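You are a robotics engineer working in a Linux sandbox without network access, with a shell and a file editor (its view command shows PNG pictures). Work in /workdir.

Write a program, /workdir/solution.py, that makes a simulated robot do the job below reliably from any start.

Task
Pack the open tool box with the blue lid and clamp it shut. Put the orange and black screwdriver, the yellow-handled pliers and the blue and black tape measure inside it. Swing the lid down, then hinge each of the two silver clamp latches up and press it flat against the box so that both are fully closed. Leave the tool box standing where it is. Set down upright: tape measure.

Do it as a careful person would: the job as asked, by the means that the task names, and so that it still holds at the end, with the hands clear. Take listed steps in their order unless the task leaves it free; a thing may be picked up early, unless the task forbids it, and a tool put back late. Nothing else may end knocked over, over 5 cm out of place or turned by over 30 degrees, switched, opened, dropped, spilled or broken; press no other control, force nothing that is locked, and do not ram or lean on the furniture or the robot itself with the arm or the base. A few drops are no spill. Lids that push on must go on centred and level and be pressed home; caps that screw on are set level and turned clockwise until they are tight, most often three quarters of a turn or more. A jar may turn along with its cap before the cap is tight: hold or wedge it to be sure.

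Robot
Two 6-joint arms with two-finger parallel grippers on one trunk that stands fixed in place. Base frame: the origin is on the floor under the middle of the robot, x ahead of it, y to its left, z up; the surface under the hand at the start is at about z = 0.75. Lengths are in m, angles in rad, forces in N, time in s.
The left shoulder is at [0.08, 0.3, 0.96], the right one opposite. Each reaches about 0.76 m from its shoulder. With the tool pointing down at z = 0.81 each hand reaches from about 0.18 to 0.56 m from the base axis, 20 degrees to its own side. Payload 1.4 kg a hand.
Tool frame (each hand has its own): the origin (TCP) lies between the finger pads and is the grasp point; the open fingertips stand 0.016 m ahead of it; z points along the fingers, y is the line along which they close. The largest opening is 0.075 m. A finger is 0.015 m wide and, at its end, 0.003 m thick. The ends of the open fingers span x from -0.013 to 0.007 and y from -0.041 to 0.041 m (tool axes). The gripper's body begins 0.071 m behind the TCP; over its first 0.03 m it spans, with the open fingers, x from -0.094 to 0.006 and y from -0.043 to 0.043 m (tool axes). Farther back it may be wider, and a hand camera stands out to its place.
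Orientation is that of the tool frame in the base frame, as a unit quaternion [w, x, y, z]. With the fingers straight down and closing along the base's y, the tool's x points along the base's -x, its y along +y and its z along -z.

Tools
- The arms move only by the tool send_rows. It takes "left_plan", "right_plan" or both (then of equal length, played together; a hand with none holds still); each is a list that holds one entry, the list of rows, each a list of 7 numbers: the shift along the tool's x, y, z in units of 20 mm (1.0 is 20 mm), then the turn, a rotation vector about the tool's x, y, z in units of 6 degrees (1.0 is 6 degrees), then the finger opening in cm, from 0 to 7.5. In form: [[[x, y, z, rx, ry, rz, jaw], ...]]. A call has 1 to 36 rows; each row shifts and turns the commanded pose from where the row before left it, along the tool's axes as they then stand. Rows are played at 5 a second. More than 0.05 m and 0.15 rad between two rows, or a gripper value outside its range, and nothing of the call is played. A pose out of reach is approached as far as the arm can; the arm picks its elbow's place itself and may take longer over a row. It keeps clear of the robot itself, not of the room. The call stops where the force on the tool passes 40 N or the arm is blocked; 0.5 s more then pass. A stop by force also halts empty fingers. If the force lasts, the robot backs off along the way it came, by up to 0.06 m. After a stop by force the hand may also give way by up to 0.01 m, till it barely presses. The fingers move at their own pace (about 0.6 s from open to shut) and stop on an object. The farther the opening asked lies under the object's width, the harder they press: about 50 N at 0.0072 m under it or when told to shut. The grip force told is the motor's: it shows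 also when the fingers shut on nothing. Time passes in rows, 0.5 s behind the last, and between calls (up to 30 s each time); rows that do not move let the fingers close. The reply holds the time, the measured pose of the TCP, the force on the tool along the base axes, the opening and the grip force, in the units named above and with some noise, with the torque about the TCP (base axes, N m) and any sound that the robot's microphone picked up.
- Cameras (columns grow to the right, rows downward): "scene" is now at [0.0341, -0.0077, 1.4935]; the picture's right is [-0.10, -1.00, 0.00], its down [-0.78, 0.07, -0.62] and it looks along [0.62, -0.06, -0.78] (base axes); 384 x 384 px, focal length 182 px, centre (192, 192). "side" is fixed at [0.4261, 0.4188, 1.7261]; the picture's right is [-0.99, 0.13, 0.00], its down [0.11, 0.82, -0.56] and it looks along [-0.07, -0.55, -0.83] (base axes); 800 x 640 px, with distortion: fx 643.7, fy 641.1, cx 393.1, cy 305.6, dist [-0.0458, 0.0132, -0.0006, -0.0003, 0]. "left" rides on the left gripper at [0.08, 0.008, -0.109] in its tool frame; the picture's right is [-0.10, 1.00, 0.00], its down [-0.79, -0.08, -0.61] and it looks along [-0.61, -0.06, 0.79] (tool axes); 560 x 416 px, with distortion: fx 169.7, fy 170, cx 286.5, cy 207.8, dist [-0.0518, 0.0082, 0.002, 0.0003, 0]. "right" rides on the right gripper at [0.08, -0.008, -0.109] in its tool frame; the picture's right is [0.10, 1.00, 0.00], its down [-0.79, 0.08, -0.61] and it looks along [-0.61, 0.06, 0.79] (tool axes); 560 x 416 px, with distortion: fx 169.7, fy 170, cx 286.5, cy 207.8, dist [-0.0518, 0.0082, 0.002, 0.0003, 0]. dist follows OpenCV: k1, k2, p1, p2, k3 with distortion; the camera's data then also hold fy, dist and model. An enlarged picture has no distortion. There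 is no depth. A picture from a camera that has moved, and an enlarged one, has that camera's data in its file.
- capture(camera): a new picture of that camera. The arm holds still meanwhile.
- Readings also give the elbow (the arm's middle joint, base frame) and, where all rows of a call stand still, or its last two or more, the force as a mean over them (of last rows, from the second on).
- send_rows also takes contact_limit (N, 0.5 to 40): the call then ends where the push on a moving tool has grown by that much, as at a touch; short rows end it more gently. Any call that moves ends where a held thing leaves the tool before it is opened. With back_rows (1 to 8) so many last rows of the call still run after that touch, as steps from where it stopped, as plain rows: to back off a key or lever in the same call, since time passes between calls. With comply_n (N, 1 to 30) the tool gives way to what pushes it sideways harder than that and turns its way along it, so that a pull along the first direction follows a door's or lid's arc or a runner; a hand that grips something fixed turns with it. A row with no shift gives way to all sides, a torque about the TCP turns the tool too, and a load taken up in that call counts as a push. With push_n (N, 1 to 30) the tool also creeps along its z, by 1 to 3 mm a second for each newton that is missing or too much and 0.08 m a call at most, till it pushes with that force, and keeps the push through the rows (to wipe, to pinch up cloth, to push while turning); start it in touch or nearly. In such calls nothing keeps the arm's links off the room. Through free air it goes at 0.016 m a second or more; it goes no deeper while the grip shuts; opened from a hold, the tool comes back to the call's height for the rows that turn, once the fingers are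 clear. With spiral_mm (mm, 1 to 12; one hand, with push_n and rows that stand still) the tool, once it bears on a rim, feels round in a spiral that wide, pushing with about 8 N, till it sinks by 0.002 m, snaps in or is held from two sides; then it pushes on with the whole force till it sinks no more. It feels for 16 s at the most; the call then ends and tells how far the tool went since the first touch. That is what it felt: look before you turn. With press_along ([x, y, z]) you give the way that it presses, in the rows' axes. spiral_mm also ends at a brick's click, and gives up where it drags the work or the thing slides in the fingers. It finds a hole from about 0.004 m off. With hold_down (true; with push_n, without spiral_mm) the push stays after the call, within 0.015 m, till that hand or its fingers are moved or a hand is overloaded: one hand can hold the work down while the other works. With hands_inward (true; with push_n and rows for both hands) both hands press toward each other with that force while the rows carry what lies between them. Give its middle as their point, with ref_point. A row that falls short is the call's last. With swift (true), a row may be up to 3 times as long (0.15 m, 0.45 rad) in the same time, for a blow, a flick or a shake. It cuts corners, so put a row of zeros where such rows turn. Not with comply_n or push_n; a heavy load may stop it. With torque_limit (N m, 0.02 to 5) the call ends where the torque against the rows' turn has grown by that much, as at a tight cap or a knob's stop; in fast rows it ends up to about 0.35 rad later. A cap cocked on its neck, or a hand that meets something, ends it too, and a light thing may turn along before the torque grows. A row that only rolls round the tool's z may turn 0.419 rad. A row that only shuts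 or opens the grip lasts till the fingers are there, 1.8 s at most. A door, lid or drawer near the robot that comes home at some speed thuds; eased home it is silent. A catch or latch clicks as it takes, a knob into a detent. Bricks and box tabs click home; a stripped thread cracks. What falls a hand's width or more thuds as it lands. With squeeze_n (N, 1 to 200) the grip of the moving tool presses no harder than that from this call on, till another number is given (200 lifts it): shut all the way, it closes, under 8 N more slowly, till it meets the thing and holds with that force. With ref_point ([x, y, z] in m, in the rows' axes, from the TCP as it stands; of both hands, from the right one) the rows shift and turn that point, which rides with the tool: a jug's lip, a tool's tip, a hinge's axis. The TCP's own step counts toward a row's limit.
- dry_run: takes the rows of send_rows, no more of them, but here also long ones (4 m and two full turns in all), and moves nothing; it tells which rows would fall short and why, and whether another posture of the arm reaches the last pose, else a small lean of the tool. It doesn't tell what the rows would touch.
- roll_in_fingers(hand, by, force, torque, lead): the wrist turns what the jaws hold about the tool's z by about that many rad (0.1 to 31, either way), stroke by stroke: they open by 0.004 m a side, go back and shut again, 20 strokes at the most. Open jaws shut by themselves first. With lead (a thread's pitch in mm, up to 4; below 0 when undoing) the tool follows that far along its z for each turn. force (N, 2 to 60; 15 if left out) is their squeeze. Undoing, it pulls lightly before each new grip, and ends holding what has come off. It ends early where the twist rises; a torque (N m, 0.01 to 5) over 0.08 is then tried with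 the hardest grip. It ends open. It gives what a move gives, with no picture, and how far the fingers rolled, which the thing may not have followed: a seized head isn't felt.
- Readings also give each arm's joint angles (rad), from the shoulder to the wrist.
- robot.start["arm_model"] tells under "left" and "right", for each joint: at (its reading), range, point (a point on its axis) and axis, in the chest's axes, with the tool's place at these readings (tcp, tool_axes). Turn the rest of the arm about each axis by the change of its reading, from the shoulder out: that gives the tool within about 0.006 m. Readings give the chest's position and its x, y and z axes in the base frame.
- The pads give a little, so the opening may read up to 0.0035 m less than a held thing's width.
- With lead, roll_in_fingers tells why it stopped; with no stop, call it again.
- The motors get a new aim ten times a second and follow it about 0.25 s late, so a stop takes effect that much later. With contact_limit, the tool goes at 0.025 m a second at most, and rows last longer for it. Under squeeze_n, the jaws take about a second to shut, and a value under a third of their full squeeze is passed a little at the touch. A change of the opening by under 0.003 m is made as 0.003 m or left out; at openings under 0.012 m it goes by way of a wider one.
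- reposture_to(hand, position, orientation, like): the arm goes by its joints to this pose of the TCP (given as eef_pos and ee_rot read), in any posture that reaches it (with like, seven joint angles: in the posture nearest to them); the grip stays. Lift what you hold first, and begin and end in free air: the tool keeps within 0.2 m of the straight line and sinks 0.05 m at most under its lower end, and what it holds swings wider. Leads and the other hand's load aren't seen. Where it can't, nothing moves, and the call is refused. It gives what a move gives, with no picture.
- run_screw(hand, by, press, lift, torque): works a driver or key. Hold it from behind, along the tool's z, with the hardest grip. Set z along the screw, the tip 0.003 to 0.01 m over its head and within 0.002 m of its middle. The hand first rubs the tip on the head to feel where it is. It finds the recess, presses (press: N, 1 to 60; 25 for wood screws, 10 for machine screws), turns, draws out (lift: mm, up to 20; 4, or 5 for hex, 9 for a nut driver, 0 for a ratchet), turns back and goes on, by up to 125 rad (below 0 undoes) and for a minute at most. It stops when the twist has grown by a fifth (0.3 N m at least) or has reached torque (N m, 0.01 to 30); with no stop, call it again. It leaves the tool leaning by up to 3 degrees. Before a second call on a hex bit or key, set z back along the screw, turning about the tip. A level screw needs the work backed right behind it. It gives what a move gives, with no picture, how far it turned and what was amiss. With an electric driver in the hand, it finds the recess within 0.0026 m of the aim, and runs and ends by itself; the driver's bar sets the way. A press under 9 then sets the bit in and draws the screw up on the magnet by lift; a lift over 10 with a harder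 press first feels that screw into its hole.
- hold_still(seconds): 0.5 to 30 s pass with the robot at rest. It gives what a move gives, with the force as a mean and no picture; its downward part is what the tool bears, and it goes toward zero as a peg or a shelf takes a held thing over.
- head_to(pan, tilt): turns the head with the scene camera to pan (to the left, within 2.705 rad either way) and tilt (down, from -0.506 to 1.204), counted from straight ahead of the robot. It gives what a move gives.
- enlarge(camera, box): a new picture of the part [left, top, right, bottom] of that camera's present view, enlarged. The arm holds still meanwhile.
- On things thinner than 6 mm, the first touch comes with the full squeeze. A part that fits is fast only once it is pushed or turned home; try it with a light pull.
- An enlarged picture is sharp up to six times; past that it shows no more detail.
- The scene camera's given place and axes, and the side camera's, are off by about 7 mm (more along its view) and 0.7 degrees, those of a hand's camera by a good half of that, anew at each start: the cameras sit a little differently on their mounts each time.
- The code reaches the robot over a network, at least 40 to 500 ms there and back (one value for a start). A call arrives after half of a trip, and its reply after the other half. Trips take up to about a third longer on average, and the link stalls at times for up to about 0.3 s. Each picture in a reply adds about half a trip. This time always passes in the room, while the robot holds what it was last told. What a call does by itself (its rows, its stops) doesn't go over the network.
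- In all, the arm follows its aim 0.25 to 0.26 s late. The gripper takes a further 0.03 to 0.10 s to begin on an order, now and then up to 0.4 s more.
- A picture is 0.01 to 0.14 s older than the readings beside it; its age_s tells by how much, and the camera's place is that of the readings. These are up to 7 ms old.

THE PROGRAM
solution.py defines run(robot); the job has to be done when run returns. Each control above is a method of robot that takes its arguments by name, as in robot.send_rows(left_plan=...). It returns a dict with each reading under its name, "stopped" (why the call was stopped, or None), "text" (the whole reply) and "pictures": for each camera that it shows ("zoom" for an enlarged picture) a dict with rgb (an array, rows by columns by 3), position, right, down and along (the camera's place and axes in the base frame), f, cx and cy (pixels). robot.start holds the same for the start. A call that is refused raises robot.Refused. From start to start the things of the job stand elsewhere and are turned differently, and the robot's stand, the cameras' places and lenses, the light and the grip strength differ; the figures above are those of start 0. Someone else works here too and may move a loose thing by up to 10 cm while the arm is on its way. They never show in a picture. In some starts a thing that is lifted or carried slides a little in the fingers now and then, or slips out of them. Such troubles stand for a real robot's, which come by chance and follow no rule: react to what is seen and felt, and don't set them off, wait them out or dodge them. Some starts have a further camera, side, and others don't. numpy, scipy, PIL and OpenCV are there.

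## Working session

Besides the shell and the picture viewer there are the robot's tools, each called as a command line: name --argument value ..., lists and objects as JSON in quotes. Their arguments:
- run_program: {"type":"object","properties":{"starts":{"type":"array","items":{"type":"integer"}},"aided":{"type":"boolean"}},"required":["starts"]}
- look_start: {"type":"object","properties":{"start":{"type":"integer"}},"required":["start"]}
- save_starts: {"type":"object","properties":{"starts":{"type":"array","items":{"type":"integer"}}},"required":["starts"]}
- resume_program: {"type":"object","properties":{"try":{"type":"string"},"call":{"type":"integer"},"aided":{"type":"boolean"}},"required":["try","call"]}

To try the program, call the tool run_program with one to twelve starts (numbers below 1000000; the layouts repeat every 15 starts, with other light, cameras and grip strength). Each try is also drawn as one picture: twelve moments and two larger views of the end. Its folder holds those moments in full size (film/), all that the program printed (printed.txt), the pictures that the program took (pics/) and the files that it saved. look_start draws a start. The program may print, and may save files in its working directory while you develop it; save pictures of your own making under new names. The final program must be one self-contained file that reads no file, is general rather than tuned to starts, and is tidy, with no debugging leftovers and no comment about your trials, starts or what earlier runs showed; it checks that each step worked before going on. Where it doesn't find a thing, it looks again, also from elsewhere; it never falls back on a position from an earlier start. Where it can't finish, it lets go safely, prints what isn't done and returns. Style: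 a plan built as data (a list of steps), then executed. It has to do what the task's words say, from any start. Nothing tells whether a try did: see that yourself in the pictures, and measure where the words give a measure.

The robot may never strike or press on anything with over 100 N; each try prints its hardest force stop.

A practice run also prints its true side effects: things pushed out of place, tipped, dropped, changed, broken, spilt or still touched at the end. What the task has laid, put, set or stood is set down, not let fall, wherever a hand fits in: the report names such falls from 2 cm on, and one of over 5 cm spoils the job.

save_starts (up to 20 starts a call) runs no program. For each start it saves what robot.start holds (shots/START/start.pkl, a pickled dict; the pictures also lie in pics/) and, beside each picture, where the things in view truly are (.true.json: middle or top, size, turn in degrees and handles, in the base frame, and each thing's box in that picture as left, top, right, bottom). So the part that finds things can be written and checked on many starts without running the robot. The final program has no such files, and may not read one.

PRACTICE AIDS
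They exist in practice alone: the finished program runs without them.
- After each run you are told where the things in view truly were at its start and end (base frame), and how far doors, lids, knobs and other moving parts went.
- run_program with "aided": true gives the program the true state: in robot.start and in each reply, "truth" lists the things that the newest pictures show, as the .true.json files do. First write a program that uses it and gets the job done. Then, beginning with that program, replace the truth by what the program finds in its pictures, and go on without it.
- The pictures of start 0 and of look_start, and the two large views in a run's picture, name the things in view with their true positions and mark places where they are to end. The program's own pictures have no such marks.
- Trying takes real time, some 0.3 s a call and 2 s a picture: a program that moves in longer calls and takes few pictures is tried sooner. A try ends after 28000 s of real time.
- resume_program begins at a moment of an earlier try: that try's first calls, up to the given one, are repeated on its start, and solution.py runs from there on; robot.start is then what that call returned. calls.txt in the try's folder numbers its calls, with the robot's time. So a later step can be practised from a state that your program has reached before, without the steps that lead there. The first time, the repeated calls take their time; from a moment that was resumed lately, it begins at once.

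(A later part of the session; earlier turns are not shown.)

```bash
cd /workdir && cat parts/30_vision.py parts/40_reach.py
```

```text
# ---------------------------------------------------------------------------------------------
# Vision: the outlines of coloured models are fitted to the edges in a picture.
# ---------------------------------------------------------------------------------------------

ON_TABLE = (0.03, 0.03, 0, 0, 0, 0.4)


def ramp(value, low, high):
    return np.clip((value - low) / (high - low), 0, 1)


class Picture:
    """A picture with its camera, and maps of how far each pixel has each colour."""

    def __init__(self, data, camera=None):
        axes = np.column_stack([data[key] for key in ('right', 'down', 'along')])
        self.camera = facing(data['position'], axes[:, 2], axes[:, 0]) if camera is None else camera
        self.focal = np.array([data['f'], data.get('fy', data['f'])])
        self.centre = np.array([data['cx'], data['cy']]) - 0.5
        self.distortion = np.array(data.get('dist', np.zeros(5)), float)
        self.size = np.array(data['rgb'].shape[1::-1])
        rgb = cv2.GaussianBlur(np.asarray(data['rgb'], np.float32), (0, 0), 0.7)
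        light = rgb.mean(axis=2)
        greyish = np.ptp(rgb, axis=2) < 0.3 * light
        self.rgb = rgb / np.median(rgb[greyish & (light >= np.percentile(light[greyish], 85))], axis=0)
        red, green, blue = np.moveaxis(np.log(self.rgb + 0.06), 2, 0)
        light = self.rgb.mean(axis=2)
        bluish, warm = ramp(blue - red, 0.15, 0.4), ramp(red - blue, 0.25, 0.55) * ramp(light, 0.1, 0.25)
        plain, hue = (1 - bluish) * (1 - warm), np.arctan2(green - blue, red - green) / DEG
        self.maps = {'blue': bluish,
                     'azure': bluish * ramp(np.abs(hue + 110), 22, 12),
                     'yellow': warm * ramp(np.abs(hue - 80), 22, 14),
                     'orange': warm * ramp(np.abs(hue - 39), 20, 13),
                     'dark': plain * ramp(light, 0.55, 0.3),
                     'light': plain * ramp(light, 0.3, 0.55)}

    @property
    def eye(self):
        return self.camera[:3, 3]

    def pixels(self, points):
        """Where points of the room show. Points far out of view get a pixel outside the picture."""
        x, y, z = np.moveaxis((points - self.eye) @ self.camera[:3, :3], -1, 0)
        hidden = 2.4 * z < np.hypot(x, y) + 0.01
        x, y = x / np.where(hidden, 1, z), y / np.where(hidden, 1, z)
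        k1, k2, p1, p2, k3 = self.distortion
        r2 = x * x + y * y
        gain = 1 + r2 * (k1 + r2 * (k2 + r2 * k3))
        bent = np.stack([x * gain + 2 * p1 * x * y + p2 * (r2 + 2 * x * x),
                         y * gain + 2 * p2 * x * y + p1 * (r2 + 2 * y * y)], axis=-1)
        return np.where(hidden[..., None], -1e4, self.centre + self.focal * bent)

    def points_at(self, pixels, height):
        """The points at a given height that show at these pixels."""
        flat = cv2.undistortPoints(((pixels - self.centre) / self.focal)[:, None], np.eye(3), self.distortion)
        rays = np.column_stack([flat[:, 0], np.ones(len(pixels))]) @ self.camera[:3, :3].T
        return self.eye + rays * (height - self.eye[2]) / np.minimum(rays[:, 2:], -1e-3)

    def shows(self, pixels):
        return np.all((pixels > 3) & (pixels < self.size - 4), axis=-1)

    @staticmethod
    def read(image, pixels):
        return cv2.remap(image, pixels.astype(np.float32), None, cv2.INTER_LINEAR, borderMode=cv2.BORDER_REPLICATE)

    def edges(self, pixels, normals, colour, reach):
        """How far along each normal the colour ends, and how clear that edge is (0 to 1).

        Where the colour goes on all the way, as with black before black, the clarity is not a number.
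        """
        gap = 5
        offsets = np.arange(-2 * reach - gap, 2 * reach + gap + 1) / 2
        track = pixels[:, None] + offsets[:, None] * normals[:, None]
        share, rgb = self.read(self.maps[colour], track), self.read(self.rgb, track)
        ending = np.clip(share[:, :-2 * gap] - share[:, 2 * gap:], 0, 1)
        contrast = np.linalg.norm(rgb[:, gap + 1:1 - gap] - rgb[:, gap - 1:-1 - gap], axis=2)
        offsets = offsets[gap:-gap]
        merit = ending * contrast * np.exp(-0.7 * (offsets / reach) ** 2)
        best = merit.argmax(axis=1)
        peak = (np.abs(np.arange(len(offsets)) - best[:, None]) <= 2) * merit ** 2 + 1e-15
        clarity = np.where(share.min(axis=1) > 0.6, np.nan, ending[np.arange(len(best)), best])
        return peak @ offsets / peak.sum(axis=1), clarity


def in_sight(eye, points, screens):
    seen = np.ones(len(points), bool)
    for screen in screens:
        seen &= screen.entry(eye, points) > 1
    return seen


def visible_outline(picture, solids, frame, screens, spacing):
    """Yields (solid, points, ways) for the stretches of a model's outline that the camera sees."""
    eye = carry(inverse(frame), picture.eye)[0]
    for solid in solids:
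        if solid.colour is None:
            continue
        points, ways = solid.outline(eye, spacing)
        seen = picture.shows(picture.pixels(carry(frame, points)))
        beyond = points + 1.5 / picture.focal[0] * np.cross(points - eye, ways)
        entries = np.array([np.full(len(points), 1e9) if other is solid else other.entry(eye, beyond) for other in solids])
        alike = np.array([other is not solid and other.colour in (solid.colour, None) for other in solids])
        seen &= (entries.min(axis=0) > 0.97) & ~alike[entries.argmin(axis=0)]
        seen &= in_sight(picture.eye, carry(frame, points), screens)
        if seen.any():
            yield solid, points[seen], ways[seen]


class Fit:
    """A model's pose, fitted to the edges in a picture.

    slack: how far the pose may be off, as shifts along and turns about the pivot's axes (the room's,
    if there is no pivot). reach: how far from the guess edges are looked for.
    support: the share of the visible outline that the picture bears out.
    """

    def __init__(self, picture, solids, guess, slack, screens=(), pivot=None, reach=0.02):
        self.picture, self.pose, self.support, self.count = picture, guess, 0.0, 0
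        corners = carry(guess, np.vstack([solid.corners for solid in solids]))
        distance = np.linalg.norm(corners - picture.eye, axis=1).mean()
        spacing = np.clip(np.ptp(corners, axis=0).max() / distance / 40, 2 / picture.focal[0], 0.03)
        pivot = pose(guess[:3, 3]) if pivot is None else pivot

        def poses(amounts):
            return pivot @ nudged(np.eye(4), *np.split(amounts * slack, 2, axis=-1)) @ inverse(pivot) @ guess

        amounts = np.zeros(6)
        for span in np.geomspace(max(reach / distance * picture.focal[0], 3), 3, 7).round().astype(int):
            self.match(solids, screens, spacing, span)
            if len(self.points) < 8:
                return
            for _ in range(3):
                misses = self.misses(poses(amounts + np.vstack([np.zeros(6), 1e-3 * np.eye(6)])))
                slopes, miss = (misses[1:] - misses[0]).T / 1e-3, misses[0]
                scale, prior = span / 3, len(miss) / 25
                weight = self.clarity / (1 + (miss / scale) ** 2) ** 2 / scale ** 2 * (np.abs(slopes).max(axis=1) < 1e3)
                amounts -= np.linalg.solve(slopes.T * weight @ slopes + prior * np.eye(6),
                                           slopes.T @ (weight * miss) + prior * amounts)
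            self.pose = poses(amounts)
        self.count = len(miss)
        self.support = np.mean((np.abs(miss) < max(1.5, 0.0015 / distance * picture.focal[0])) & (self.clarity > 0.3))

    @property
    def merit(self):
        return self.support * np.sqrt(self.count)

    def match(self, solids, screens, spacing, span):
        """Pairs points of the outline with the edges that lie across them, at most span pixels away."""
        picture, rows = self.picture, [np.zeros((0, 7))]
        for solid, points, ways in visible_outline(picture, solids, self.pose, screens, spacing):
            pixels = picture.pixels(carry(self.pose, points))
            along = unit(picture.pixels(carry(self.pose, points + 1e-5 * ways)) - pixels + 1e-12)
            normals = along[:, ::-1] * [-1, 1]
            offsets, clarity = picture.edges(pixels, normals, solid.colour, span)
            rows.append(np.column_stack([points, normals, dot(pixels, normals) + offsets, clarity])[np.isfinite(clarity)])
        rows = np.vstack(rows)
        self.points, self.normals, self.edges, self.clarity = rows[:, :3], rows[:, 3:5], rows[:, 5], rows[:, 6]

    def misses(self, frame):
        """By how many pixels the paired points miss their edges with the model at a pose."""
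        return dot(self.picture.pixels(carry(frame, self.points)), self.normals) - self.edges


def best_of(fits, least=0.0):
    """The fit of most merit among those with a least merit, if there is one."""
    return max((fit for fit in fits if fit.merit >= least), key=lambda fit: fit.merit, default=None)


def best_fit(picture, solids, guesses, slack, screens=(), pivot=None, reach=0.02):
    """The fit with the most support from several guesses, polished."""
    best = best_of(Fit(picture, solids, guess, slack, screens, pivot, reach) for guess in guesses)
    return Fit(picture, solids, best.pose, slack, screens, pivot, reach / 2)


def search_picture(picture, solids, mark, ground, allowed, screens):
    """Fits of a model that rests on the ground, one for each patch of its mark's colour.

    allowed(points) tells where the model's parts may lie.
    """
    colour, middle = mark
    rows, columns = np.nonzero(picture.maps[colour] > 0.6)
    if len(rows) < 8:
        return []
    pixels = np.column_stack([columns, rows])[::1 + len(rows) // 3000].astype(float)
    points = picture.points_at(pixels, ground + middle[2])
    points = points[allowed(points) & in_sight(picture.eye, points, screens)]
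    size = np.ptp(np.vstack([solid.corners for solid in solids if solid.colour == colour]), axis=0).max()
    parts = np.array([solid.corners.mean(axis=0) for solid in solids])
    fits = []
    while len(points) >= 8 and len(fits) < 4:
        seeds = points[::1 + len(points) // 100]
        near = np.linalg.norm(points - seeds[:, None], axis=2) < size
        patch = near[near.sum(axis=1).argmax()]
        guesses = pose(points[patch].mean(axis=0)) @ turn(Z, np.arange(12) * 30 * DEG) @ pose(-np.array(middle))
        tries = [Fit(picture, solids, guess, ON_TABLE, screens, reach=size / 4) for guess in guesses]
        best = best_of(fit for fit in tries if allowed(carry(fit.pose, parts)).all())
        if best:
            fits.append(Fit(picture, solids, best.pose, ON_TABLE, screens, reach=size / 8))
        points = points[~patch]
    return fits


# ---------------------------------------------------------------------------------------------
# Reach and clearance
# ---------------------------------------------------------------------------------------------

DOWN = facing(np.zeros(3), -Z, -X)


class Kinematics:
    """Closed-form inverse kinematics of one arm, with its sizes taken from the robot's own model."""

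    def __init__(self, model, chest):
        points, axes = np.array(model['point']) + chest, np.array(model['axis'])
        tool = facing(np.array(model['tcp']) + chest, *np.array(model['tool_axes'])[[2, 0]])
        wrist = points[6] + axes[6] * dot(points[5] - points[6], axes[6])
        joints = [0, 1, 3, 4, 5, 6]
        self.base = np.append(points[0, :2], points[1, 2])
        self.shoulder = np.linalg.norm(points[1] - self.base)
        self.upper, self.fore, self.link = np.linalg.norm(np.diff([*points[[1, 3, 4]], wrist], axis=0), axis=1)
        self.wrist = carry(inverse(tool), wrist)[0]
        self.signs = np.round([axes[0, 2], -1, -1, -1, axes[5, 0], -axes[6, 2]])
        self.zeros = np.array(model['at'])[joints] - self.signs * self.solve(tool)[0]
        self.low, self.high = np.array(model['range'])[joints].T
        self.points, self.axes, self.home = points[joints], axes[joints], np.array(model['at'])[joints]

    def solve(self, tool):
        """The joints' angles, the reach to spare, and the places of elbow, forearm's end and wrist motor."""
        wrist, z = carry(tool, self.wrist)[..., 0, :], tool[..., :3, 2]
        out = unit((wrist - self.base) * [1, 1, 0])
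        across = np.cross(Z, out)
        link = unit(z - dot(z, across)[..., None] * across)
        shoulder, end = self.base + self.shoulder * out, wrist - self.link * link
        far, high = dot(end - shoulder, out), (end - shoulder)[..., 2]
        span = np.hypot(far, high)
        bend = (self.upper ** 2 + span ** 2 - self.fore ** 2) / (2 * self.upper * span)
        upper = np.arctan2(high, far) + np.arccos(np.clip(bend, -1, 1))
        fore = np.arctan2(high - self.upper * np.sin(upper), far - self.upper * np.cos(upper))
        back = np.cross(across, link)
        angles = np.stack([np.arctan2(out[..., 1], out[..., 0]), upper, wrap(fore - upper),
                           wrap(np.arctan2(link[..., 2], dot(link, out)) - fore),
                           np.arcsin(np.clip(dot(z, across), -1, 1)),
                           np.arctan2(dot(np.cross(z, back), tool[..., :3, 0]), dot(back, tool[..., :3, 0]))], -1)
        elbow = shoulder + self.upper * (np.cos(upper)[..., None] * out + np.sin(upper)[..., None] * Z)
        return angles, self.upper + self.fore - span, np.stack([elbow, end, wrist - 0.07 * back], axis=-2)

    def joints(self, tool):
        return self.zeros + self.signs * self.solve(tool)[0]

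    def margin(self, tool, offsets):
        """The room to the nearest joint limit in rad, with 0.1 m of spare reach counting as 1 rad."""
        angles, spare, _ = self.solve(tool)
        angles = self.zeros + self.signs * angles + offsets
        return np.minimum(np.minimum(angles - self.low, self.high - angles).min(axis=-1), 10 * spare)

    def bent(self, tool, offsets):
        """Where the tool gets to from a pose when the joints turn on by the offsets."""
        turns = self.joints(tool) - self.home
        steps = [pose(self.points) @ pose(np.zeros(3), rotation(self.axes * angles[:, None])) @ pose(-self.points)
                 for angles in (turns + offsets, turns)]
        return np.linalg.multi_dot(steps[0]) @ inverse(np.linalg.multi_dot(steps[1])) @ tool

    def balls(self, tool, opening):
        """Centres and radii of balls that cover the hand and the forearm."""
        hand = hand_balls(opening)
        mix = np.array([[0.75, 0.25, 0], [0.5, 0.5, 0], [0.25, 0.75, 0], [0, 1, 0], [0, 0, 1]])
        centres = np.concatenate([carry(tool, hand[:, :3]), mix @ self.solve(tool)[2]], axis=-2)
        return centres, np.append(hand[:, 3], [0.045, 0.045, 0.045, 0.05, 0.045])


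def hand_balls(opening):
    """Rows of (x, y, z, radius) in the tool frame; the bulky parts include a margin."""
    finger = [(0.003 - 0.001 * k, opening / 2 + radius - 0.001, z, radius, 0.003 + slant)
              for k, (z, radius, slant) in enumerate([(0.013, 0.0025, 0), (0.005, 0.0035, 0.007),
                                                      (-0.005, 0.0055, 0.015), (-0.018, 0.008, 0.025),
                                                      (-0.035, 0.011, 0.042), (-0.058, 0.015, 0.072)])]
    fingers_ = [(x, side * y, z, radius) for side in (-1, 1) for front, y, z, radius, slant in finger
                for x in np.linspace(front, -slant, 2 + int(slant / 0.022))]
    body = [(x, y, -0.083, 0.027) for x in (-0.012, -0.044, -0.076) for y in (-0.028, 0, 0.028)]
    rest = [(-0.044, 0, -0.12, 0.04), (-0.044, 0, -0.166, 0.045), (0.015, 0, -0.125, 0.02),
            (0.05, 0, -0.125, 0.02), (0.088, 0, -0.117, 0.03)]
    return np.array(fingers_ + body + rest)


class Obstacle:
    """A cuboid to keep clear of."""

    def __init__(self, frame, xs, ys, zs):
        low, high = np.array([xs, ys, zs]).T
        self.inward, self.half = inverse(frame @ pose((low + high) / 2)), (high - low) / 2

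    def distance(self, points):
        beyond = np.abs(self.inward[:3, :3] @ points.reshape(-1, 3).T + self.inward[:3, 3:]) - self.half[:, None]
        distance = np.sqrt(np.sum(np.maximum(beyond, 0) ** 2, axis=0)) + np.minimum(beyond.max(axis=0), 0)
        return distance.reshape(points.shape[:-1])


PLATFORM = Obstacle(np.eye(4), (-0.07, 0.17), (-0.42, 0.42), (0.815, 0.89))


def box_obstacles(box, lid, latches):
    return [Obstacle(box, *wall) for wall in WALLS] + [
        Obstacle(box @ lid_frame(lid), (-BOX_X, BOX_X), (-0.202, 0), (0, LID_THICK)),
        Obstacle(box @ lid_frame(lid), (-0.07, 0.07), (-0.112, -0.092), (0, 0.085))] + [
        Obstacle(box @ latch_frame(side, angle), (-0.025, 0.025), (-0.023, 0.004), (-0.005, 0.052))
        for side, angle in latches.items()]


def bounding(frame, points):
    return Obstacle(frame, *zip(points.min(axis=0), points.max(axis=0)))


def body_obstacles(body):
    groups = [[solid.corners for solid in body.shape.solids if (solid.colour is None) == steel] for steel in (False, True)]
    return [bounding(body.pose, np.vstack(group)) for group in groups if group]


def clearance(centres, radii, obstacles):
    least = np.ones(centres.shape[:-2])
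    for obstacle in obstacles:
        least = np.minimum(least, (obstacle.distance(centres) - radii).min(axis=-1))
    return least
```

```bash
cd /workdir && cat parts/50_arm.py parts/60_planning.py
```

```text
# ---------------------------------------------------------------------------------------------
# The arms
# ---------------------------------------------------------------------------------------------

class Trouble(Exception):
    """Something did not go as planned. The step is taken up again from what is seen."""


class Calibration:
    """What an arm's readings don't tell: how its base is shifted, its joints are offset and its camera sits."""

    SPREAD = np.array([0.018, 0.018, 0.007] + [0.02, 0.025, 0.025, 0.05, 0.035, 0.07] + [0.004] * 3 + [0.005] * 3)

    def __init__(self, kinematics, mount):
        self.kinematics, self.nominal_mount, self.views = kinematics, mount, []
        self.adopt(np.zeros(15))

    def adopt(self, amounts):
        self.amounts = amounts
        self.base, self.offsets, by, spin = np.split(amounts * self.SPREAD, [3, 9, 12])
        self.mount = nudged(self.nominal_mount, by, spin)

    def true(self, reading):
        return moved(self.kinematics.bent(reading, self.offsets), self.base)

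    def read(self, tool):
        return self.kinematics.bent(moved(tool, -self.base), -self.offsets)

    def add(self, fit, reading=None, frame=np.eye(4)):
        """Learns from the fit of a model of known frame; without a reading, the model is part of the hand."""
        self.views.append((fit, reading, frame))
        self.adopt(least_squares(self.misses, self.amounts, loss='soft_l1', ftol=1e-4).x)

    def misses(self, amounts):
        self.adopt(amounts)
        misses = [amounts]
        for fit, reading, frame in self.views:
            camera = self.mount if reading is None else self.true(reading) @ self.mount
            miss = fit.misses(fit.picture.camera @ inverse(camera) @ frame)
            trust = fit.clarity * (np.abs(fit.misses(fit.pose)) < 2)
            misses.append(miss * np.sqrt(trust * 25 / fit.count))
        return np.concatenate(misses)


class Arm:
    """One arm with its camera. Poses given to it are true ones: it allows for the error of its readings."""

    def __init__(self, robot, side):
        start = robot.start
        self.robot, self.side = robot, side
        self.kinematics = Kinematics(start['arm_model'][side], np.array(start['chest position']))
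        self.take(start)
        self.aim, self.jaw = self.reading, WIDE
        self.error, self.lag = np.zeros((2, 3)), np.zeros((2, 3))
        self.mount = inverse(self.reading) @ Picture(start['pictures'][side]).camera
        self.calibration, self.calibrated = Calibration(self.kinematics, self.mount), False
        self.load = None
        outward = np.sign(self.kinematics.base[1])
        self.rest = pose(self.kinematics.base + [0.29, 0.09 * outward, 0.04]) @ turn(Y, -15 * DEG) @ DOWN
        centres, radii = self.kinematics.balls(self.rest, WIDE)
        twin = centres * [1, -1, 1]
        self.body = [PLATFORM, bounding(np.eye(4), np.vstack([twin - radii[:, None], twin + radii[:, None]]))]

    def take(self, reply):
        w, x, y, z = reply[self.side + '_ee_rot']
        self.reading = pose(reply[self.side + '_eef_pos'], Rotation.from_quat([x, y, z, w]).as_matrix())
        self.opening, self.text = float(reply[self.side + '_opening']), reply.get('text', '')
        self.force = np.array(reply[self.side + '_ft_force'])

    @property
    def pose(self):
        return nudged(self.calibration.true(self.reading), *self.error)

    def as_read(self, tool):
        return self.calibration.read(nudged(tool, *-self.error))

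    def margin(self, tool):
        return self.kinematics.margin(moved(tool, -self.calibration.base), -self.calibration.offsets)

    def room(self, tool, obstacles, opening, load=None, ground=TABLE):
        """The least distance from the arm and a load to the robot and the obstacles, and from its bulk to the ground."""
        centres, radii = self.kinematics.balls(tool, opening)
        above = np.where(radii > 0.009, centres[..., 2] - radii - ground + 0.01, 1).min(axis=-1)
        if load:
            more_centres, more_radii = load.carried(tool).balls()
            centres, radii = np.concatenate([centres, more_centres], axis=-2), np.append(radii, more_radii)
        doubt = 0 if self.calibrated else 0.02
        return np.minimum(above, clearance(centres, radii, obstacles + self.body)) - doubt

    def rating(self, tool, obstacles, opening, allowance=0.0):
        """1 or more where a pose has ample reach and room, below 0 where it cannot be taken."""
        rating = self.margin(tool) / 0.25
        near = rating > -0.5
        rating[near] = np.minimum(rating[near], (self.room(tool[near], obstacles, opening) + allowance) / 0.015)
        return rating

    def play(self, aims, **options):
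        """Sends one row for each commanded pose."""
        heard = ''
        for first in range(0, len(aims), 36):
            chunk = np.array([self.aim, *aims[first:first + 36]])
            by, spin = (np.einsum('ni,nij->nj', step, chunk[:-1, :3, :3])
                        for step in difference(chunk[:-1], chunk[1:]))
            rows = np.column_stack([by / 0.02, spin / (6 * DEG), np.full(len(by), min(100 * self.jaw, 7.5))])
            reply = self.robot.send_rows(**{self.side + '_plan': [rows.tolist()]}, **options)
            self.take(reply)
            heard += self.text
            if reply['stopped']:
                self.aim, self.lag = self.reading, np.zeros((2, 3))
                raise Trouble(f'the {self.side} arm stopped: {reply["stopped"]}')
            self.aim = chunk[-1]
        self.text = heard

    def move(self, *goals, step=0.03):
        """Goes through the goals in straight lines, by at most a step in each row."""
        aims = [self.aim]
        for goal in goals:
            aims.extend(between(aims[-1], nudged(self.as_read(goal), *self.lag), step, min(0.13, 8 * step)))
        self.play(aims[1:])

    def settle(self, goal, tolerance=0.0015, rounds=4, weights=(1, 1, 1)):
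        """Aims beyond the goal until the soft joints have really brought the hand there."""
        for _ in range(rounds):
            by, spin = difference(self.pose, goal)
            by = by * weights
            if np.linalg.norm(by) < tolerance and np.linalg.norm(spin) < 10 * tolerance:
                break
            self.lag = np.clip(self.lag + 0.9 * np.array([by, spin]), [[-0.03], [-0.15]], [[0.03], [0.15]])
            self.move(goal, step=0.02)

    def lower(self, goal, above=0.02):
        """Goes straight down toward a pose, and on, until the hand or its load rests on something."""
        self.settle(moved(goal, above * Z), weights=(1, 1, 0))
        heights, forces = [self.pose[2, 3]], [self.force[2]]
        for height in np.arange(above - 0.006, -0.035, -0.006):
            aim = moved(goal, height * Z)
            self.move(aim)
            heights.append(self.pose[2, 3])
            forces.append(self.force[2])
            stalls = len(heights) > 4 and heights[-3] - heights[-1] < 0.004
            presses = len(heights) > 2 and heights[-2] - heights[-1] < 0.004 and forces[-1] > min(forces[1:]) + 7
            if stalls or presses:
                self.move(moved(aim, 0.005 * Z))
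                return
            if heights[-1] > goal[2, 3] + 0.003:
                self.lag[:, :2] += 0.6 * np.array(difference(self.pose, aim))[:, :2]
        raise Trouble(f'the {self.side} hand met nothing to rest on')

    def grip(self, opening, force=200, rows=3):
        self.jaw = opening
        self.play([self.aim] * rows, squeeze_n=force)

    def holds(self, grip):
        return self.jaw == 0 and abs(self.opening - grip.width) < 0.006

    def let_go(self, opening):
        """Opens the fingers, if there is anything between them, and rises."""
        self.load = None
        if self.opening > 0.005:
            self.grip(opening, rows=4)
        self.rise()

    def rise(self):
        self.move(moved(self.pose, 0.045 * Z), step=0.01)

    def put_down(self):
        """Sets what is still in the fingers down on whatever lies below."""
        self.grip(0, rows=4)
        if self.opening > 0.005:
            centres, radii = self.load.carried(self.pose).balls()
            height = (centres[:, 2] - radii).min() - TABLE
            self.lower(moved(self.pose, -height * Z), above=height)
        self.let_go(min(self.opening + 0.018, WIDE))

    def look(self):
        """A picture from the hand, with its camera where it is believed to be."""
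        picture = Picture(self.robot.capture(camera=self.side)['pictures'][self.side])
        self.reading = picture.camera @ inverse(self.mount)
        picture.camera = self.pose @ self.calibration.mount
        return picture

    def screens(self):
        return hand_screens(self.pose, self.opening)

    def learn(self, solids, frame, screens):
        """Improves the calibration by how the fingers and a thing of known place show. Tells whether that does."""
        picture = self.look()
        about, spins = pose(picture.eye), 4 * DEG * np.vstack([np.zeros(3), np.eye(3), -np.eye(3)])
        guesses = nudged(about, np.zeros(3), spins) @ inverse(about) @ frame
        far = best_fit(picture, solids, guesses, [0.02] * 3 + [0.1] * 3, self.screens() + screens, self.pose, 0.03)
        near = Fit(picture, fingers(self.opening), self.pose, [0.005] * 3 + [0] * 3, reach=0.01)
        if near.support > 0.7 and near.count > 20:
            self.calibration.add(near)
        shows = far.support > 0.55 and far.count > 50
        if shows:
            self.calibration.add(far, self.reading, frame)
        return shows

    def sight(self, solids, frame, screens):
        """Takes out what error is left in this posture, by how a thing of known place shows. Gives the picture."""
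        self.error[:] = 0
        picture = self.look()
        fit = Fit(picture, solids, frame, [0.003] * 3 + [0.006] * 3, self.screens() + screens, self.pose, 0.015)
        if fit.support > 0.5:
            correction = frame @ inverse(fit.pose)
            self.error[:] = difference(self.pose, correction @ self.pose)
            picture.camera = correction @ picture.camera
        return picture


# ---------------------------------------------------------------------------------------------
# Planning
# ---------------------------------------------------------------------------------------------

HOVER, TILT = 0.04, 45 * DEG


def search(cost, bounds, count, climbers):
    """The cheapest point within the bounds that ever fewer climbers, with ever shorter steps, find."""
    low, high = np.array(bounds, float).T
    points = RANDOM.uniform(low, high, (count, len(low)))
    costs = cost(points)
    for stride, keep in zip(np.geomspace(0.15, 0.008, 14), np.geomspace(climbers, 2, 14).astype(int)):
        points = points[np.argsort(costs)[:keep], None]
        steps = RANDOM.normal(size=(keep, max(12, 3 * climbers // keep), len(low)))
        steps[:, 0] = 0
        tries = np.clip(points + stride * (high - low) * steps, low, high)
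        costs = cost(tries.reshape(-1, len(low))).reshape(keep, -1)
        points, costs = tries[np.arange(keep), costs.argmin(axis=1)], costs.min(axis=1)
    return points[costs.argmin()]


def shortfall(*ratings):
    """A cost that grows as ratings fall below ample."""
    return sum(np.maximum(1.4 - rating, 0) ** 2 for rating in ratings)


def route(arm, start, goal, obstacles, opening, load=None):
    """Poses that lead from start to goal: up and out, across above the table's clutter, down and in."""
    share = np.linspace(0, 1, 11)[1:, None]

    def paths(points):
        first, last = (nudged(end, part[:, :3], part[:, 3:] @ np.eye(3)[:2])[:, None]
                       for end, part in ((start, points[:, :5]), (goal, points[:, 5:10])))
        by, spin = difference(first, last)
        long_way = points[:, None, 13:] > 0.8
        spin = spin * np.where(long_way, 1 - 2 * np.pi / np.linalg.norm(spin + 1e-9, axis=2, keepdims=True), 1)
        across = nudged(first, share * by + np.sin(np.pi * share) * points[:, None, 10:13], share * spin)
        legs = [nudged(a, *(share[1::2] * d for d in difference(a, b))) for a, b in ((start, first), (last, goal))]
        return np.concatenate([legs[0], across, legs[1]], axis=1), np.linalg.norm(spin[:, 0], axis=1)

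    def cost(points):
        poses, spin = paths(points)
        ground = TABLE + np.array([0.0] * 4 + [0.07] * 11 + [0.0] * 5)
        room = arm.room(poses, obstacles, opening, load, ground[:, None])
        room = np.minimum(room, np.where(ground > TABLE, poses[..., 2, 3] - ground, 1))
        length = np.linalg.norm(np.diff(poses[..., :3, 3], axis=1), axis=2).sum(axis=1)
        length += np.linalg.norm(points[:, :3], axis=1) / 5
        turning = spin + np.abs(points[:, [3, 4, 8, 9]]).sum(axis=1)
        return shortfall(arm.margin(poses) / 0.15, room / 0.025).sum(axis=1) + 12 * length + 0.8 * turning

    via = [(-0.06, 0.06), (-0.06, 0.06), (0, 0.2), (-0.35, 0.35), (-0.35, 0.35)]
    best = search(cost, via + via + [(-0.12, 0.12), (-0.12, 0.12), (0, 0.12), (0, 1)], count=300, climbers=12)
    path = paths(best[None])[0][0]
    poses = np.array([start, goal, *path])
    for spare, wanted in ((arm.margin(poses), 0.05), (arm.room(poses, obstacles, opening, load), 0.005)):
        if spare.min() < min(*spare[:2], wanted) - wanted:
            raise Trouble(f'there is no clear way for the {arm.side} arm')
    return path


def plan_views(arm, box, solids, obstacles, count):
    """A round of roomy poses from which the hand's camera sees the box, in postures as unlike as can be."""
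    spots, pitch, roll, spin = np.split(RANDOM.uniform(
        [-0.36, -0.3, 0.1, -0.9, -0.7, -2.5], [0.2, 0.15, 0.33, 0.3, 0.7, 2.5], (20000, 6)), [3, 4, 5], axis=1)
    tools = pose(carry(box, spots)) @ turn(Y, pitch[:, 0]) @ turn(X, roll[:, 0]) @ turn(Z, spin[:, 0]) @ DOWN
    corners = np.vstack([solid.corners for solid in solids[:2]])
    right, down, along = np.moveaxis(carry(inverse(tools @ arm.mount) @ box, corners), -1, 0)
    in_view = (np.abs(right) < 1.5 * along) & (down < 0.5 * along) & (down > -1.15 * along)
    tools = tools[(in_view.mean(axis=1) > 0.8) & (arm.margin(tools) > 0.3) & (tools[:, 0, 3] > 0.28)]
    tools = np.array([arm.pose, *tools[arm.room(tools, obstacles, WIDE) > 0.04]])
    joints = arm.kinematics.joints(tools) * [2, 2, 2, 1, 1, 0.5]
    apart = np.linalg.norm(joints - joints[:, None], axis=2)
    chosen = [0, 1 + apart[0, 1:].argmin()]
    while len(chosen) <= count:
        chosen.append(1 + apart[chosen[1:], 1:].min(axis=0).argmax())
    for k in range(1, count):
        chosen[k:] = sorted(chosen[k:], key=apart[chosen[k - 1]].__getitem__)
    return tools[chosen[1:]]


def grasps(shape, grip, points):
    """The tool's pose from a grip's spot as it closes, and as it holds, from (flip, tilt, lean, twist, along)."""
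    flip, tilt, lean, twist, along = points[:, :5].T
    height, hand = grip.spot[2, 3], turn(Y, tilt) @ turn(Z, flip) @ shift(z=0.016) @ DOWN
    if shape.upright:
        # Flat sides line up with the pads, so the closing fingers rock the thing onto its outer edge.
        edge = shift(y=-np.sign(lean) * grip.width / 2, z=-height)
        return shift(along) @ edge @ turn(X, lean) @ inverse(edge) @ hand, shift(along) @ hand
    # The lower fingertip goes down to the table, and the closing fingers take the twist out.
    depth = height - 0.005 * np.abs(np.sin(tilt)) - grip.opening / 2 * np.abs(np.sin(lean))
    hand = turn(X, lean) @ shift(z=-depth / np.cos(lean)) @ hand
    return shift(along) @ turn(Z, twist) @ hand, shift(along) @ hand


@dataclass
class Transfer:
    """A way to move a thing."""
    arm: Arm
    grip: Grip
    load: Body           # the thing in the tool's frame, once it is held
    grasp: np.ndarray    # the tool's pose, from the grip's spot, as the fingers close
    release: np.ndarray  # the tool's pose as they open
    rating: float
    cost: float


def plan_transfer(thing, body, grip, arm, stance, obstacles, area, bounds, merit):
    """The best grasp of a body, together with a resting pose within bounds in the area's frame.

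    stance: bounds of the hand's flip and tilt. For a body without a pose, any grasp will do.
    merit(resting) gives a further rating and a cost.
    """
    limits = [*stance, *((-most, most) for most in grip.leeway), *bounds, (-4, 4), (-grip.rock, grip.rock)]
    dislikes = np.array([0, 0.12, 0.1, 0.25, 0.1, 0, 0, 0, 0.05]) / (np.array([1, TILT, *grip.leeway, 1, 1, 1, grip.rock]) ** 2 + 1e-12)
    outcome = thing.shapes[grip.outcome]

    def judge(points):
        grasp, held = grasps(body.shape, grip, points)
        x, y, yaw, rock = points[:, 5:].T
        resting = Body(outcome, area @ shift(x, y) @ turn(Z, yaw))
        release = resting.pose @ grip.seat @ turn(X, rock) @ held
        rest_rating, rest_cost = merit(resting)
        ratings = [arm.rating(release, obstacles, grip.loose), arm.margin(moved(release, 0.12 * Z)) / 0.25 + 0.7,
                   clearance(*resting.balls(), obstacles) / 0.015, rest_rating]
        if body.pose is not None:
            ratings.append(arm.rating(body.pose @ grip.spot @ grasp, obstacles, grip.opening, 0.01 * body.shape.upright))
        cost = shortfall(*ratings) + points ** 2 @ dislikes + rest_cost + grip.drawback
        return inverse(grip.seat @ held), grasp, release, np.min(ratings, axis=0), cost

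    best = search(lambda points: judge(points)[-1], limits, count=6000, climbers=120)
    in_hand, *others = (value[0] for value in judge(best[None]))
    return Transfer(arm, grip, Body(outcome, in_hand), *others)


def first_workable(transfers, body, obstacles):
    """The first of the transfers that is within reach and has clear ways to the thing and on with it."""
    for transfer in transfers:
        arm, grip = transfer.arm, transfer.grip
        above = moved(body.pose @ grip.spot @ transfer.grasp, HOVER * Z)
        if transfer.rating > 0:
            with suppress(Trouble):
                route(arm, arm.rest, above, obstacles, grip.opening)
                route(arm, above, moved(transfer.release, HOVER * Z), obstacles, grip.width, transfer.load)
                return transfer
    return None


def plan_packing(arms, thing, body, obstacles, box, later, bare):
    """A transfer into the box or, where no grasp serves both ends, to the table for a better grasp.

    later: the things whose berths are to stay free. bare(points) tells where the table is free.
    """
    reserved = [Obstacle(box, *other.berth, (-RIM, RIM)) for other in later]

    def options(start, grips, area, bounds, merit, tilts=((-TILT, TILT),)):
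        transfers = [plan_transfer(thing, start, grip, arm, [(flip, flip), tilt], obstacles, area, bounds, merit)
                     for grip in grips for arm in arms for flip in (0, np.pi) for tilt in tilts]
        return sorted(transfers, key=lambda transfer: transfer.cost)

    def in_box(resting):
        centres, radii = resting.balls()
        off_berth = (centres.mean(axis=1) - carry(box, [*np.mean(thing.berth, axis=1), 0]))[:, :2]
        return 1.2 + clearance(centres, radii, reserved) / 0.02, 40 * dot(off_berth, off_berth)

    floor, inside = box @ shift(z=WALL), [(-BOX_X, BOX_X), (-BOX_Y, BOX_Y)]
    direct = first_workable(options(body, body.shape.grips[:1], floor, inside, in_box), body, obstacles)
    if direct and direct.rating > 0.5:
        return direct
    sequels = options(Body(thing.shapes[0], None), thing.shapes[0].grips[:1], floor, inside, in_box,
                      TILT * np.array([(-1, -0.5), (-0.25, 0.25), (0.5, 1)]))[:8]

    def on_table(resting):
        spot = resting.pose @ resting.shape.grips[0].spot
        onward = [np.minimum(sequel.rating, sequel.arm.rating(spot @ sequel.grasp, obstacles, WIDE))
                  - (sequel.cost - sequels[0].cost) for sequel in sequels]
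        covered = 1 - bare(carry(resting.pose, resting.shape.balls[:, :3] * [1.2, 1.2, 0]))
        return np.minimum(np.max(onward, axis=0), 2 - 8 * covered.mean(axis=1)), 0

    staged = first_workable(options(body, body.shape.grips, box, [(-0.26, 0.12), (-0.32, -0.13)], on_table), body, obstacles)
    if not (direct or staged):
        raise Trouble(f'there is no way to move the {thing.name}')
    return staged if staged and (not direct or staged.rating > direct.rating + 0.25) else direct


def plan_sweep(arms, poses, choices, bounds, obstacles, opening):
    """The arm and the run of poses, from a family poses(points), that has most reach and room.

    A point begins with one of the choices; its other numbers lie within bounds, best in their middle.
    """
    def best(arm, choice):
        def cost(points):
            off_middle = (points[:, len(choice):] - np.mean(bounds, axis=1)) / np.ptp(bounds, axis=1)
            return shortfall(arm.rating(poses(points), obstacles, opening).min(axis=1)) + dot(off_middle, off_middle)

        point = search(cost, [(value, value) for value in choice] + bounds, count=100, climbers=4)[None]
        return cost(point)[0], arm, poses(point)[0]

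    _, arm, sweep = min((best(arm, choice) for arm in arms for choice in choices), key=lambda option: option[0])
    if arm.rating(sweep, obstacles, opening).min() < 0:
        raise Trouble('neither arm can get there')
    return arm, sweep


def by_fingertip(tip, flip):
    """The pose of a wide open hand whose lower fingertip has a given pose, with y toward the upper one."""
    return tip @ shift(0, WIDE / 2, -0.016) @ turn(Z, flip)


def lid_sweep(box, lid, points):
    """Open fingers astride an end of the lid, from its angle down, from (end, flip, slant, dip, radius).

    The lid comes to rest on the lower finger, whose tip ends just above the box's rim.
    """
    end, flip, slant, dip, radius = points.T[..., None]
    gap = (WIDE - LID_THICK) / 2
    angles = np.linspace(lid, (gap + 0.004) / radius[:, 0], 13, axis=1)
    tips = (lid_frame(angles) @ shift(end * (BOX_X - 0.02), -radius, -gap) @ turn(Z, np.pi / 2 + end * (np.pi / 2 - slant))
            @ turn(Y, dip * np.cos(angles)) @ facing(np.zeros(3), X, Y))
    return box @ by_fingertip(tips, flip)


def lifting_sweep(box, side, latch, points):
    """A pinch on the edges of a latch that swings it up, from (flip, first pitch, last pitch, yaw)."""
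    flip, first, last, yaw = points.T[..., None]
    share = np.linspace(0, 1, 7)
    spots = carry(latch_frame(side, latch + share * (LATCH_RAISED - latch)), [0, -0.0095, 0.045])[:, 0]
    return (box @ pose(spots) @ turn(Z, yaw) @ turn(-X, first + share * (last - first))
            @ facing(-0.007 * Y, Y, -Z) @ turn(Z, flip))


def clamping_sweep(box, side, points):
    """The lower fingertip slides in under a raised latch's lip while the upper one goes over the lid."""
    flip, pitch = points.T[..., None]
    ys, zs, flatter = np.array([(-0.175, 0.119, 5 * DEG), (-0.134, 0.12, 5 * DEG), (-0.119, 0.128, 0)]).T
    tips = shift(side * LATCH_X, ys, zs) @ turn(-X, pitch - flatter) @ facing(np.zeros(3), Y, -X)
    return box @ by_fingertip(tips, flip)
```

```bash
cd /workdir && cat parts/70_scene.py
```

```text
# ---------------------------------------------------------------------------------------------
# The scene
# ---------------------------------------------------------------------------------------------

def within_reach(points):
    return np.linalg.norm(points[..., :2], axis=-1) < 1.1


class Scene:
    """Where the tool box and the things are. The head's camera, levelled on the box, sets the frame."""

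    def __init__(self, robot):
        self.robot = robot
        self.box, self.lid, self.latches = None, LID_OPEN, {-1: LATCH_OPEN, 1: LATCH_OPEN}
        self.bodies = {}
        self.picture, self.window, self.camera_error = None, None, np.eye(4)

    def solids(self):
        return tool_box(self.lid, self.latches)

    def box_screens(self):
        return [solid.placed(self.box) for solid in [block(*wall) for wall in WALLS] + self.solids()[1:]]

    def thing_screens(self):
        return [solid for body in self.bodies.values() for solid in body.solids()]

    def obstacles(self, but=None):
        return box_obstacles(self.box, self.lid, self.latches) + [
            obstacle for thing, body in self.bodies.items() if thing is not but for obstacle in body_obstacles(body)]

    def beyond_walls(self, points):
        """How far points lie outside the box, as seen from above."""
        return Obstacle(self.box, (-BOX_X, BOX_X), (-BOX_Y, BOX_Y), (-1, 1)).distance(points)

    def inside(self, thing):
        return thing in self.bodies and self.beyond_walls(self.bodies[thing].pose[:3, 3]) < 0

    def resting(self, place):
        """The pose that a thing comes to rest in, on the table or the box's floor, from a pose just above."""
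        ground = TABLE + WALL * (self.beyond_walls(place[:3, 3]) < 0)
        return shift(*place[:2, 3], ground) @ turn(Z, heading(place))

    def bare(self, points):
        """How surely the table shows, and nothing else, at these points."""
        return self.picture.read(self.picture.maps['light'], self.picture.pixels(points))

    def find_box(self, screens):
        """Looks about for the open box, then sets the window on it and levels the camera."""
        pan, tilt = self.robot.start['head pan, tilt']
        mark = ('blue', carry(lid_frame(self.lid), [0, -BOX_Y, LID_THICK / 2])[0])
        for more_pan, more_tilt in ((0, 0), (0.5, -0.1), (-0.5, -0.1)):
            self.robot.head_to(pan=pan + more_pan, tilt=tilt + more_tilt)
            whole = Picture(self.robot.capture(camera='scene')['pictures']['scene'])
            fit = best_of(search_picture(whole, self.solids(), mark, TABLE, within_reach, screens), least=4.5)
            if fit:
                break
        else:
            raise Trouble('the tool box is nowhere to be seen')
        self.box = fit.pose
        around = whole.pixels(carry(self.box @ turn(Z, np.arange(12) * 30 * DEG), [0.45, 0, 0])[:, 0])
        self.window = np.clip([around.min(axis=0), around.max(axis=0)], 0, whole.size).astype(int).ravel().tolist()
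        self.look(screens)
        seen = Fit(self.picture, self.solids(), self.box, [0.007] * 3 + [0.012] * 3, screens, self.picture.camera)
        self.camera_error = self.box @ inverse(seen.pose)

    def look(self, screens):
        """Takes a picture, and finds the box and the angle of its lid in it."""
        self.picture = Picture(self.robot.enlarge(camera='scene', box=self.window)['pictures']['zoom'])
        self.picture.camera = self.camera_error @ self.picture.camera
        fits = {lid: Fit(self.picture, tool_box(lid, self.latches), self.box, ON_TABLE, screens, reach=0.03)
                for lid in np.linspace(0, LID_OPEN, 8)}
        lid = max(fits, key=lambda lid: fits[lid].support)
        if fits[lid].support < 0.3:
            raise Trouble('the tool box does not show clearly')
        self.lid, self.box = lid, Fit(self.picture, tool_box(lid, self.latches), fits[lid].pose, ON_TABLE, screens, reach=0.01).pose

    def follow(self, thing, picture, screens):
        """Finds a thing anew, close to where it is believed to be. Tells whether it is there."""
        guesses = moved(self.bodies[thing].pose, 0.012 * np.array([0 * X, X, -X, Y, -Y]))
        fits = {best_fit(picture, shape.solids, guesses, ON_TABLE, self.box_screens() + screens, reach=0.012): shape
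                for shape in thing.shapes}
        fit = best_of(fits)
        if fit.support > 0.5:
            self.bodies[thing] = Body(fits[fit], fit.pose)
        return fit.support > 0.5

    def find(self, thing, picture, screens):
        """Searches a picture for a thing in the box or around it. Tells whether it is there."""
        grounds = ((TABLE + WALL, lambda points: self.beyond_walls(points) < 0),
                   (TABLE, lambda points: np.abs(self.beyond_walls(points) - 0.16) < 0.17))
        screens = self.box_screens() + screens
        fits = {fit: shape for shape in thing.shapes for ground, allowed in grounds
                for fit in search_picture(picture, shape.solids, shape.mark, ground, allowed, screens)}
        fit, expected = best_of(fits, least=2.5), self.bodies.pop(thing, None)
        if fit is None:
            return False
        if expected:
            near = {Fit(picture, shape.solids, expected.pose, ON_TABLE, screens): shape for shape in thing.shapes}
            fit, fits = best_of(near, least=0.9 * fit.merit) or fit, fits | near
        self.bodies[thing] = Body(fits[fit], fit.pose)
        return True
```

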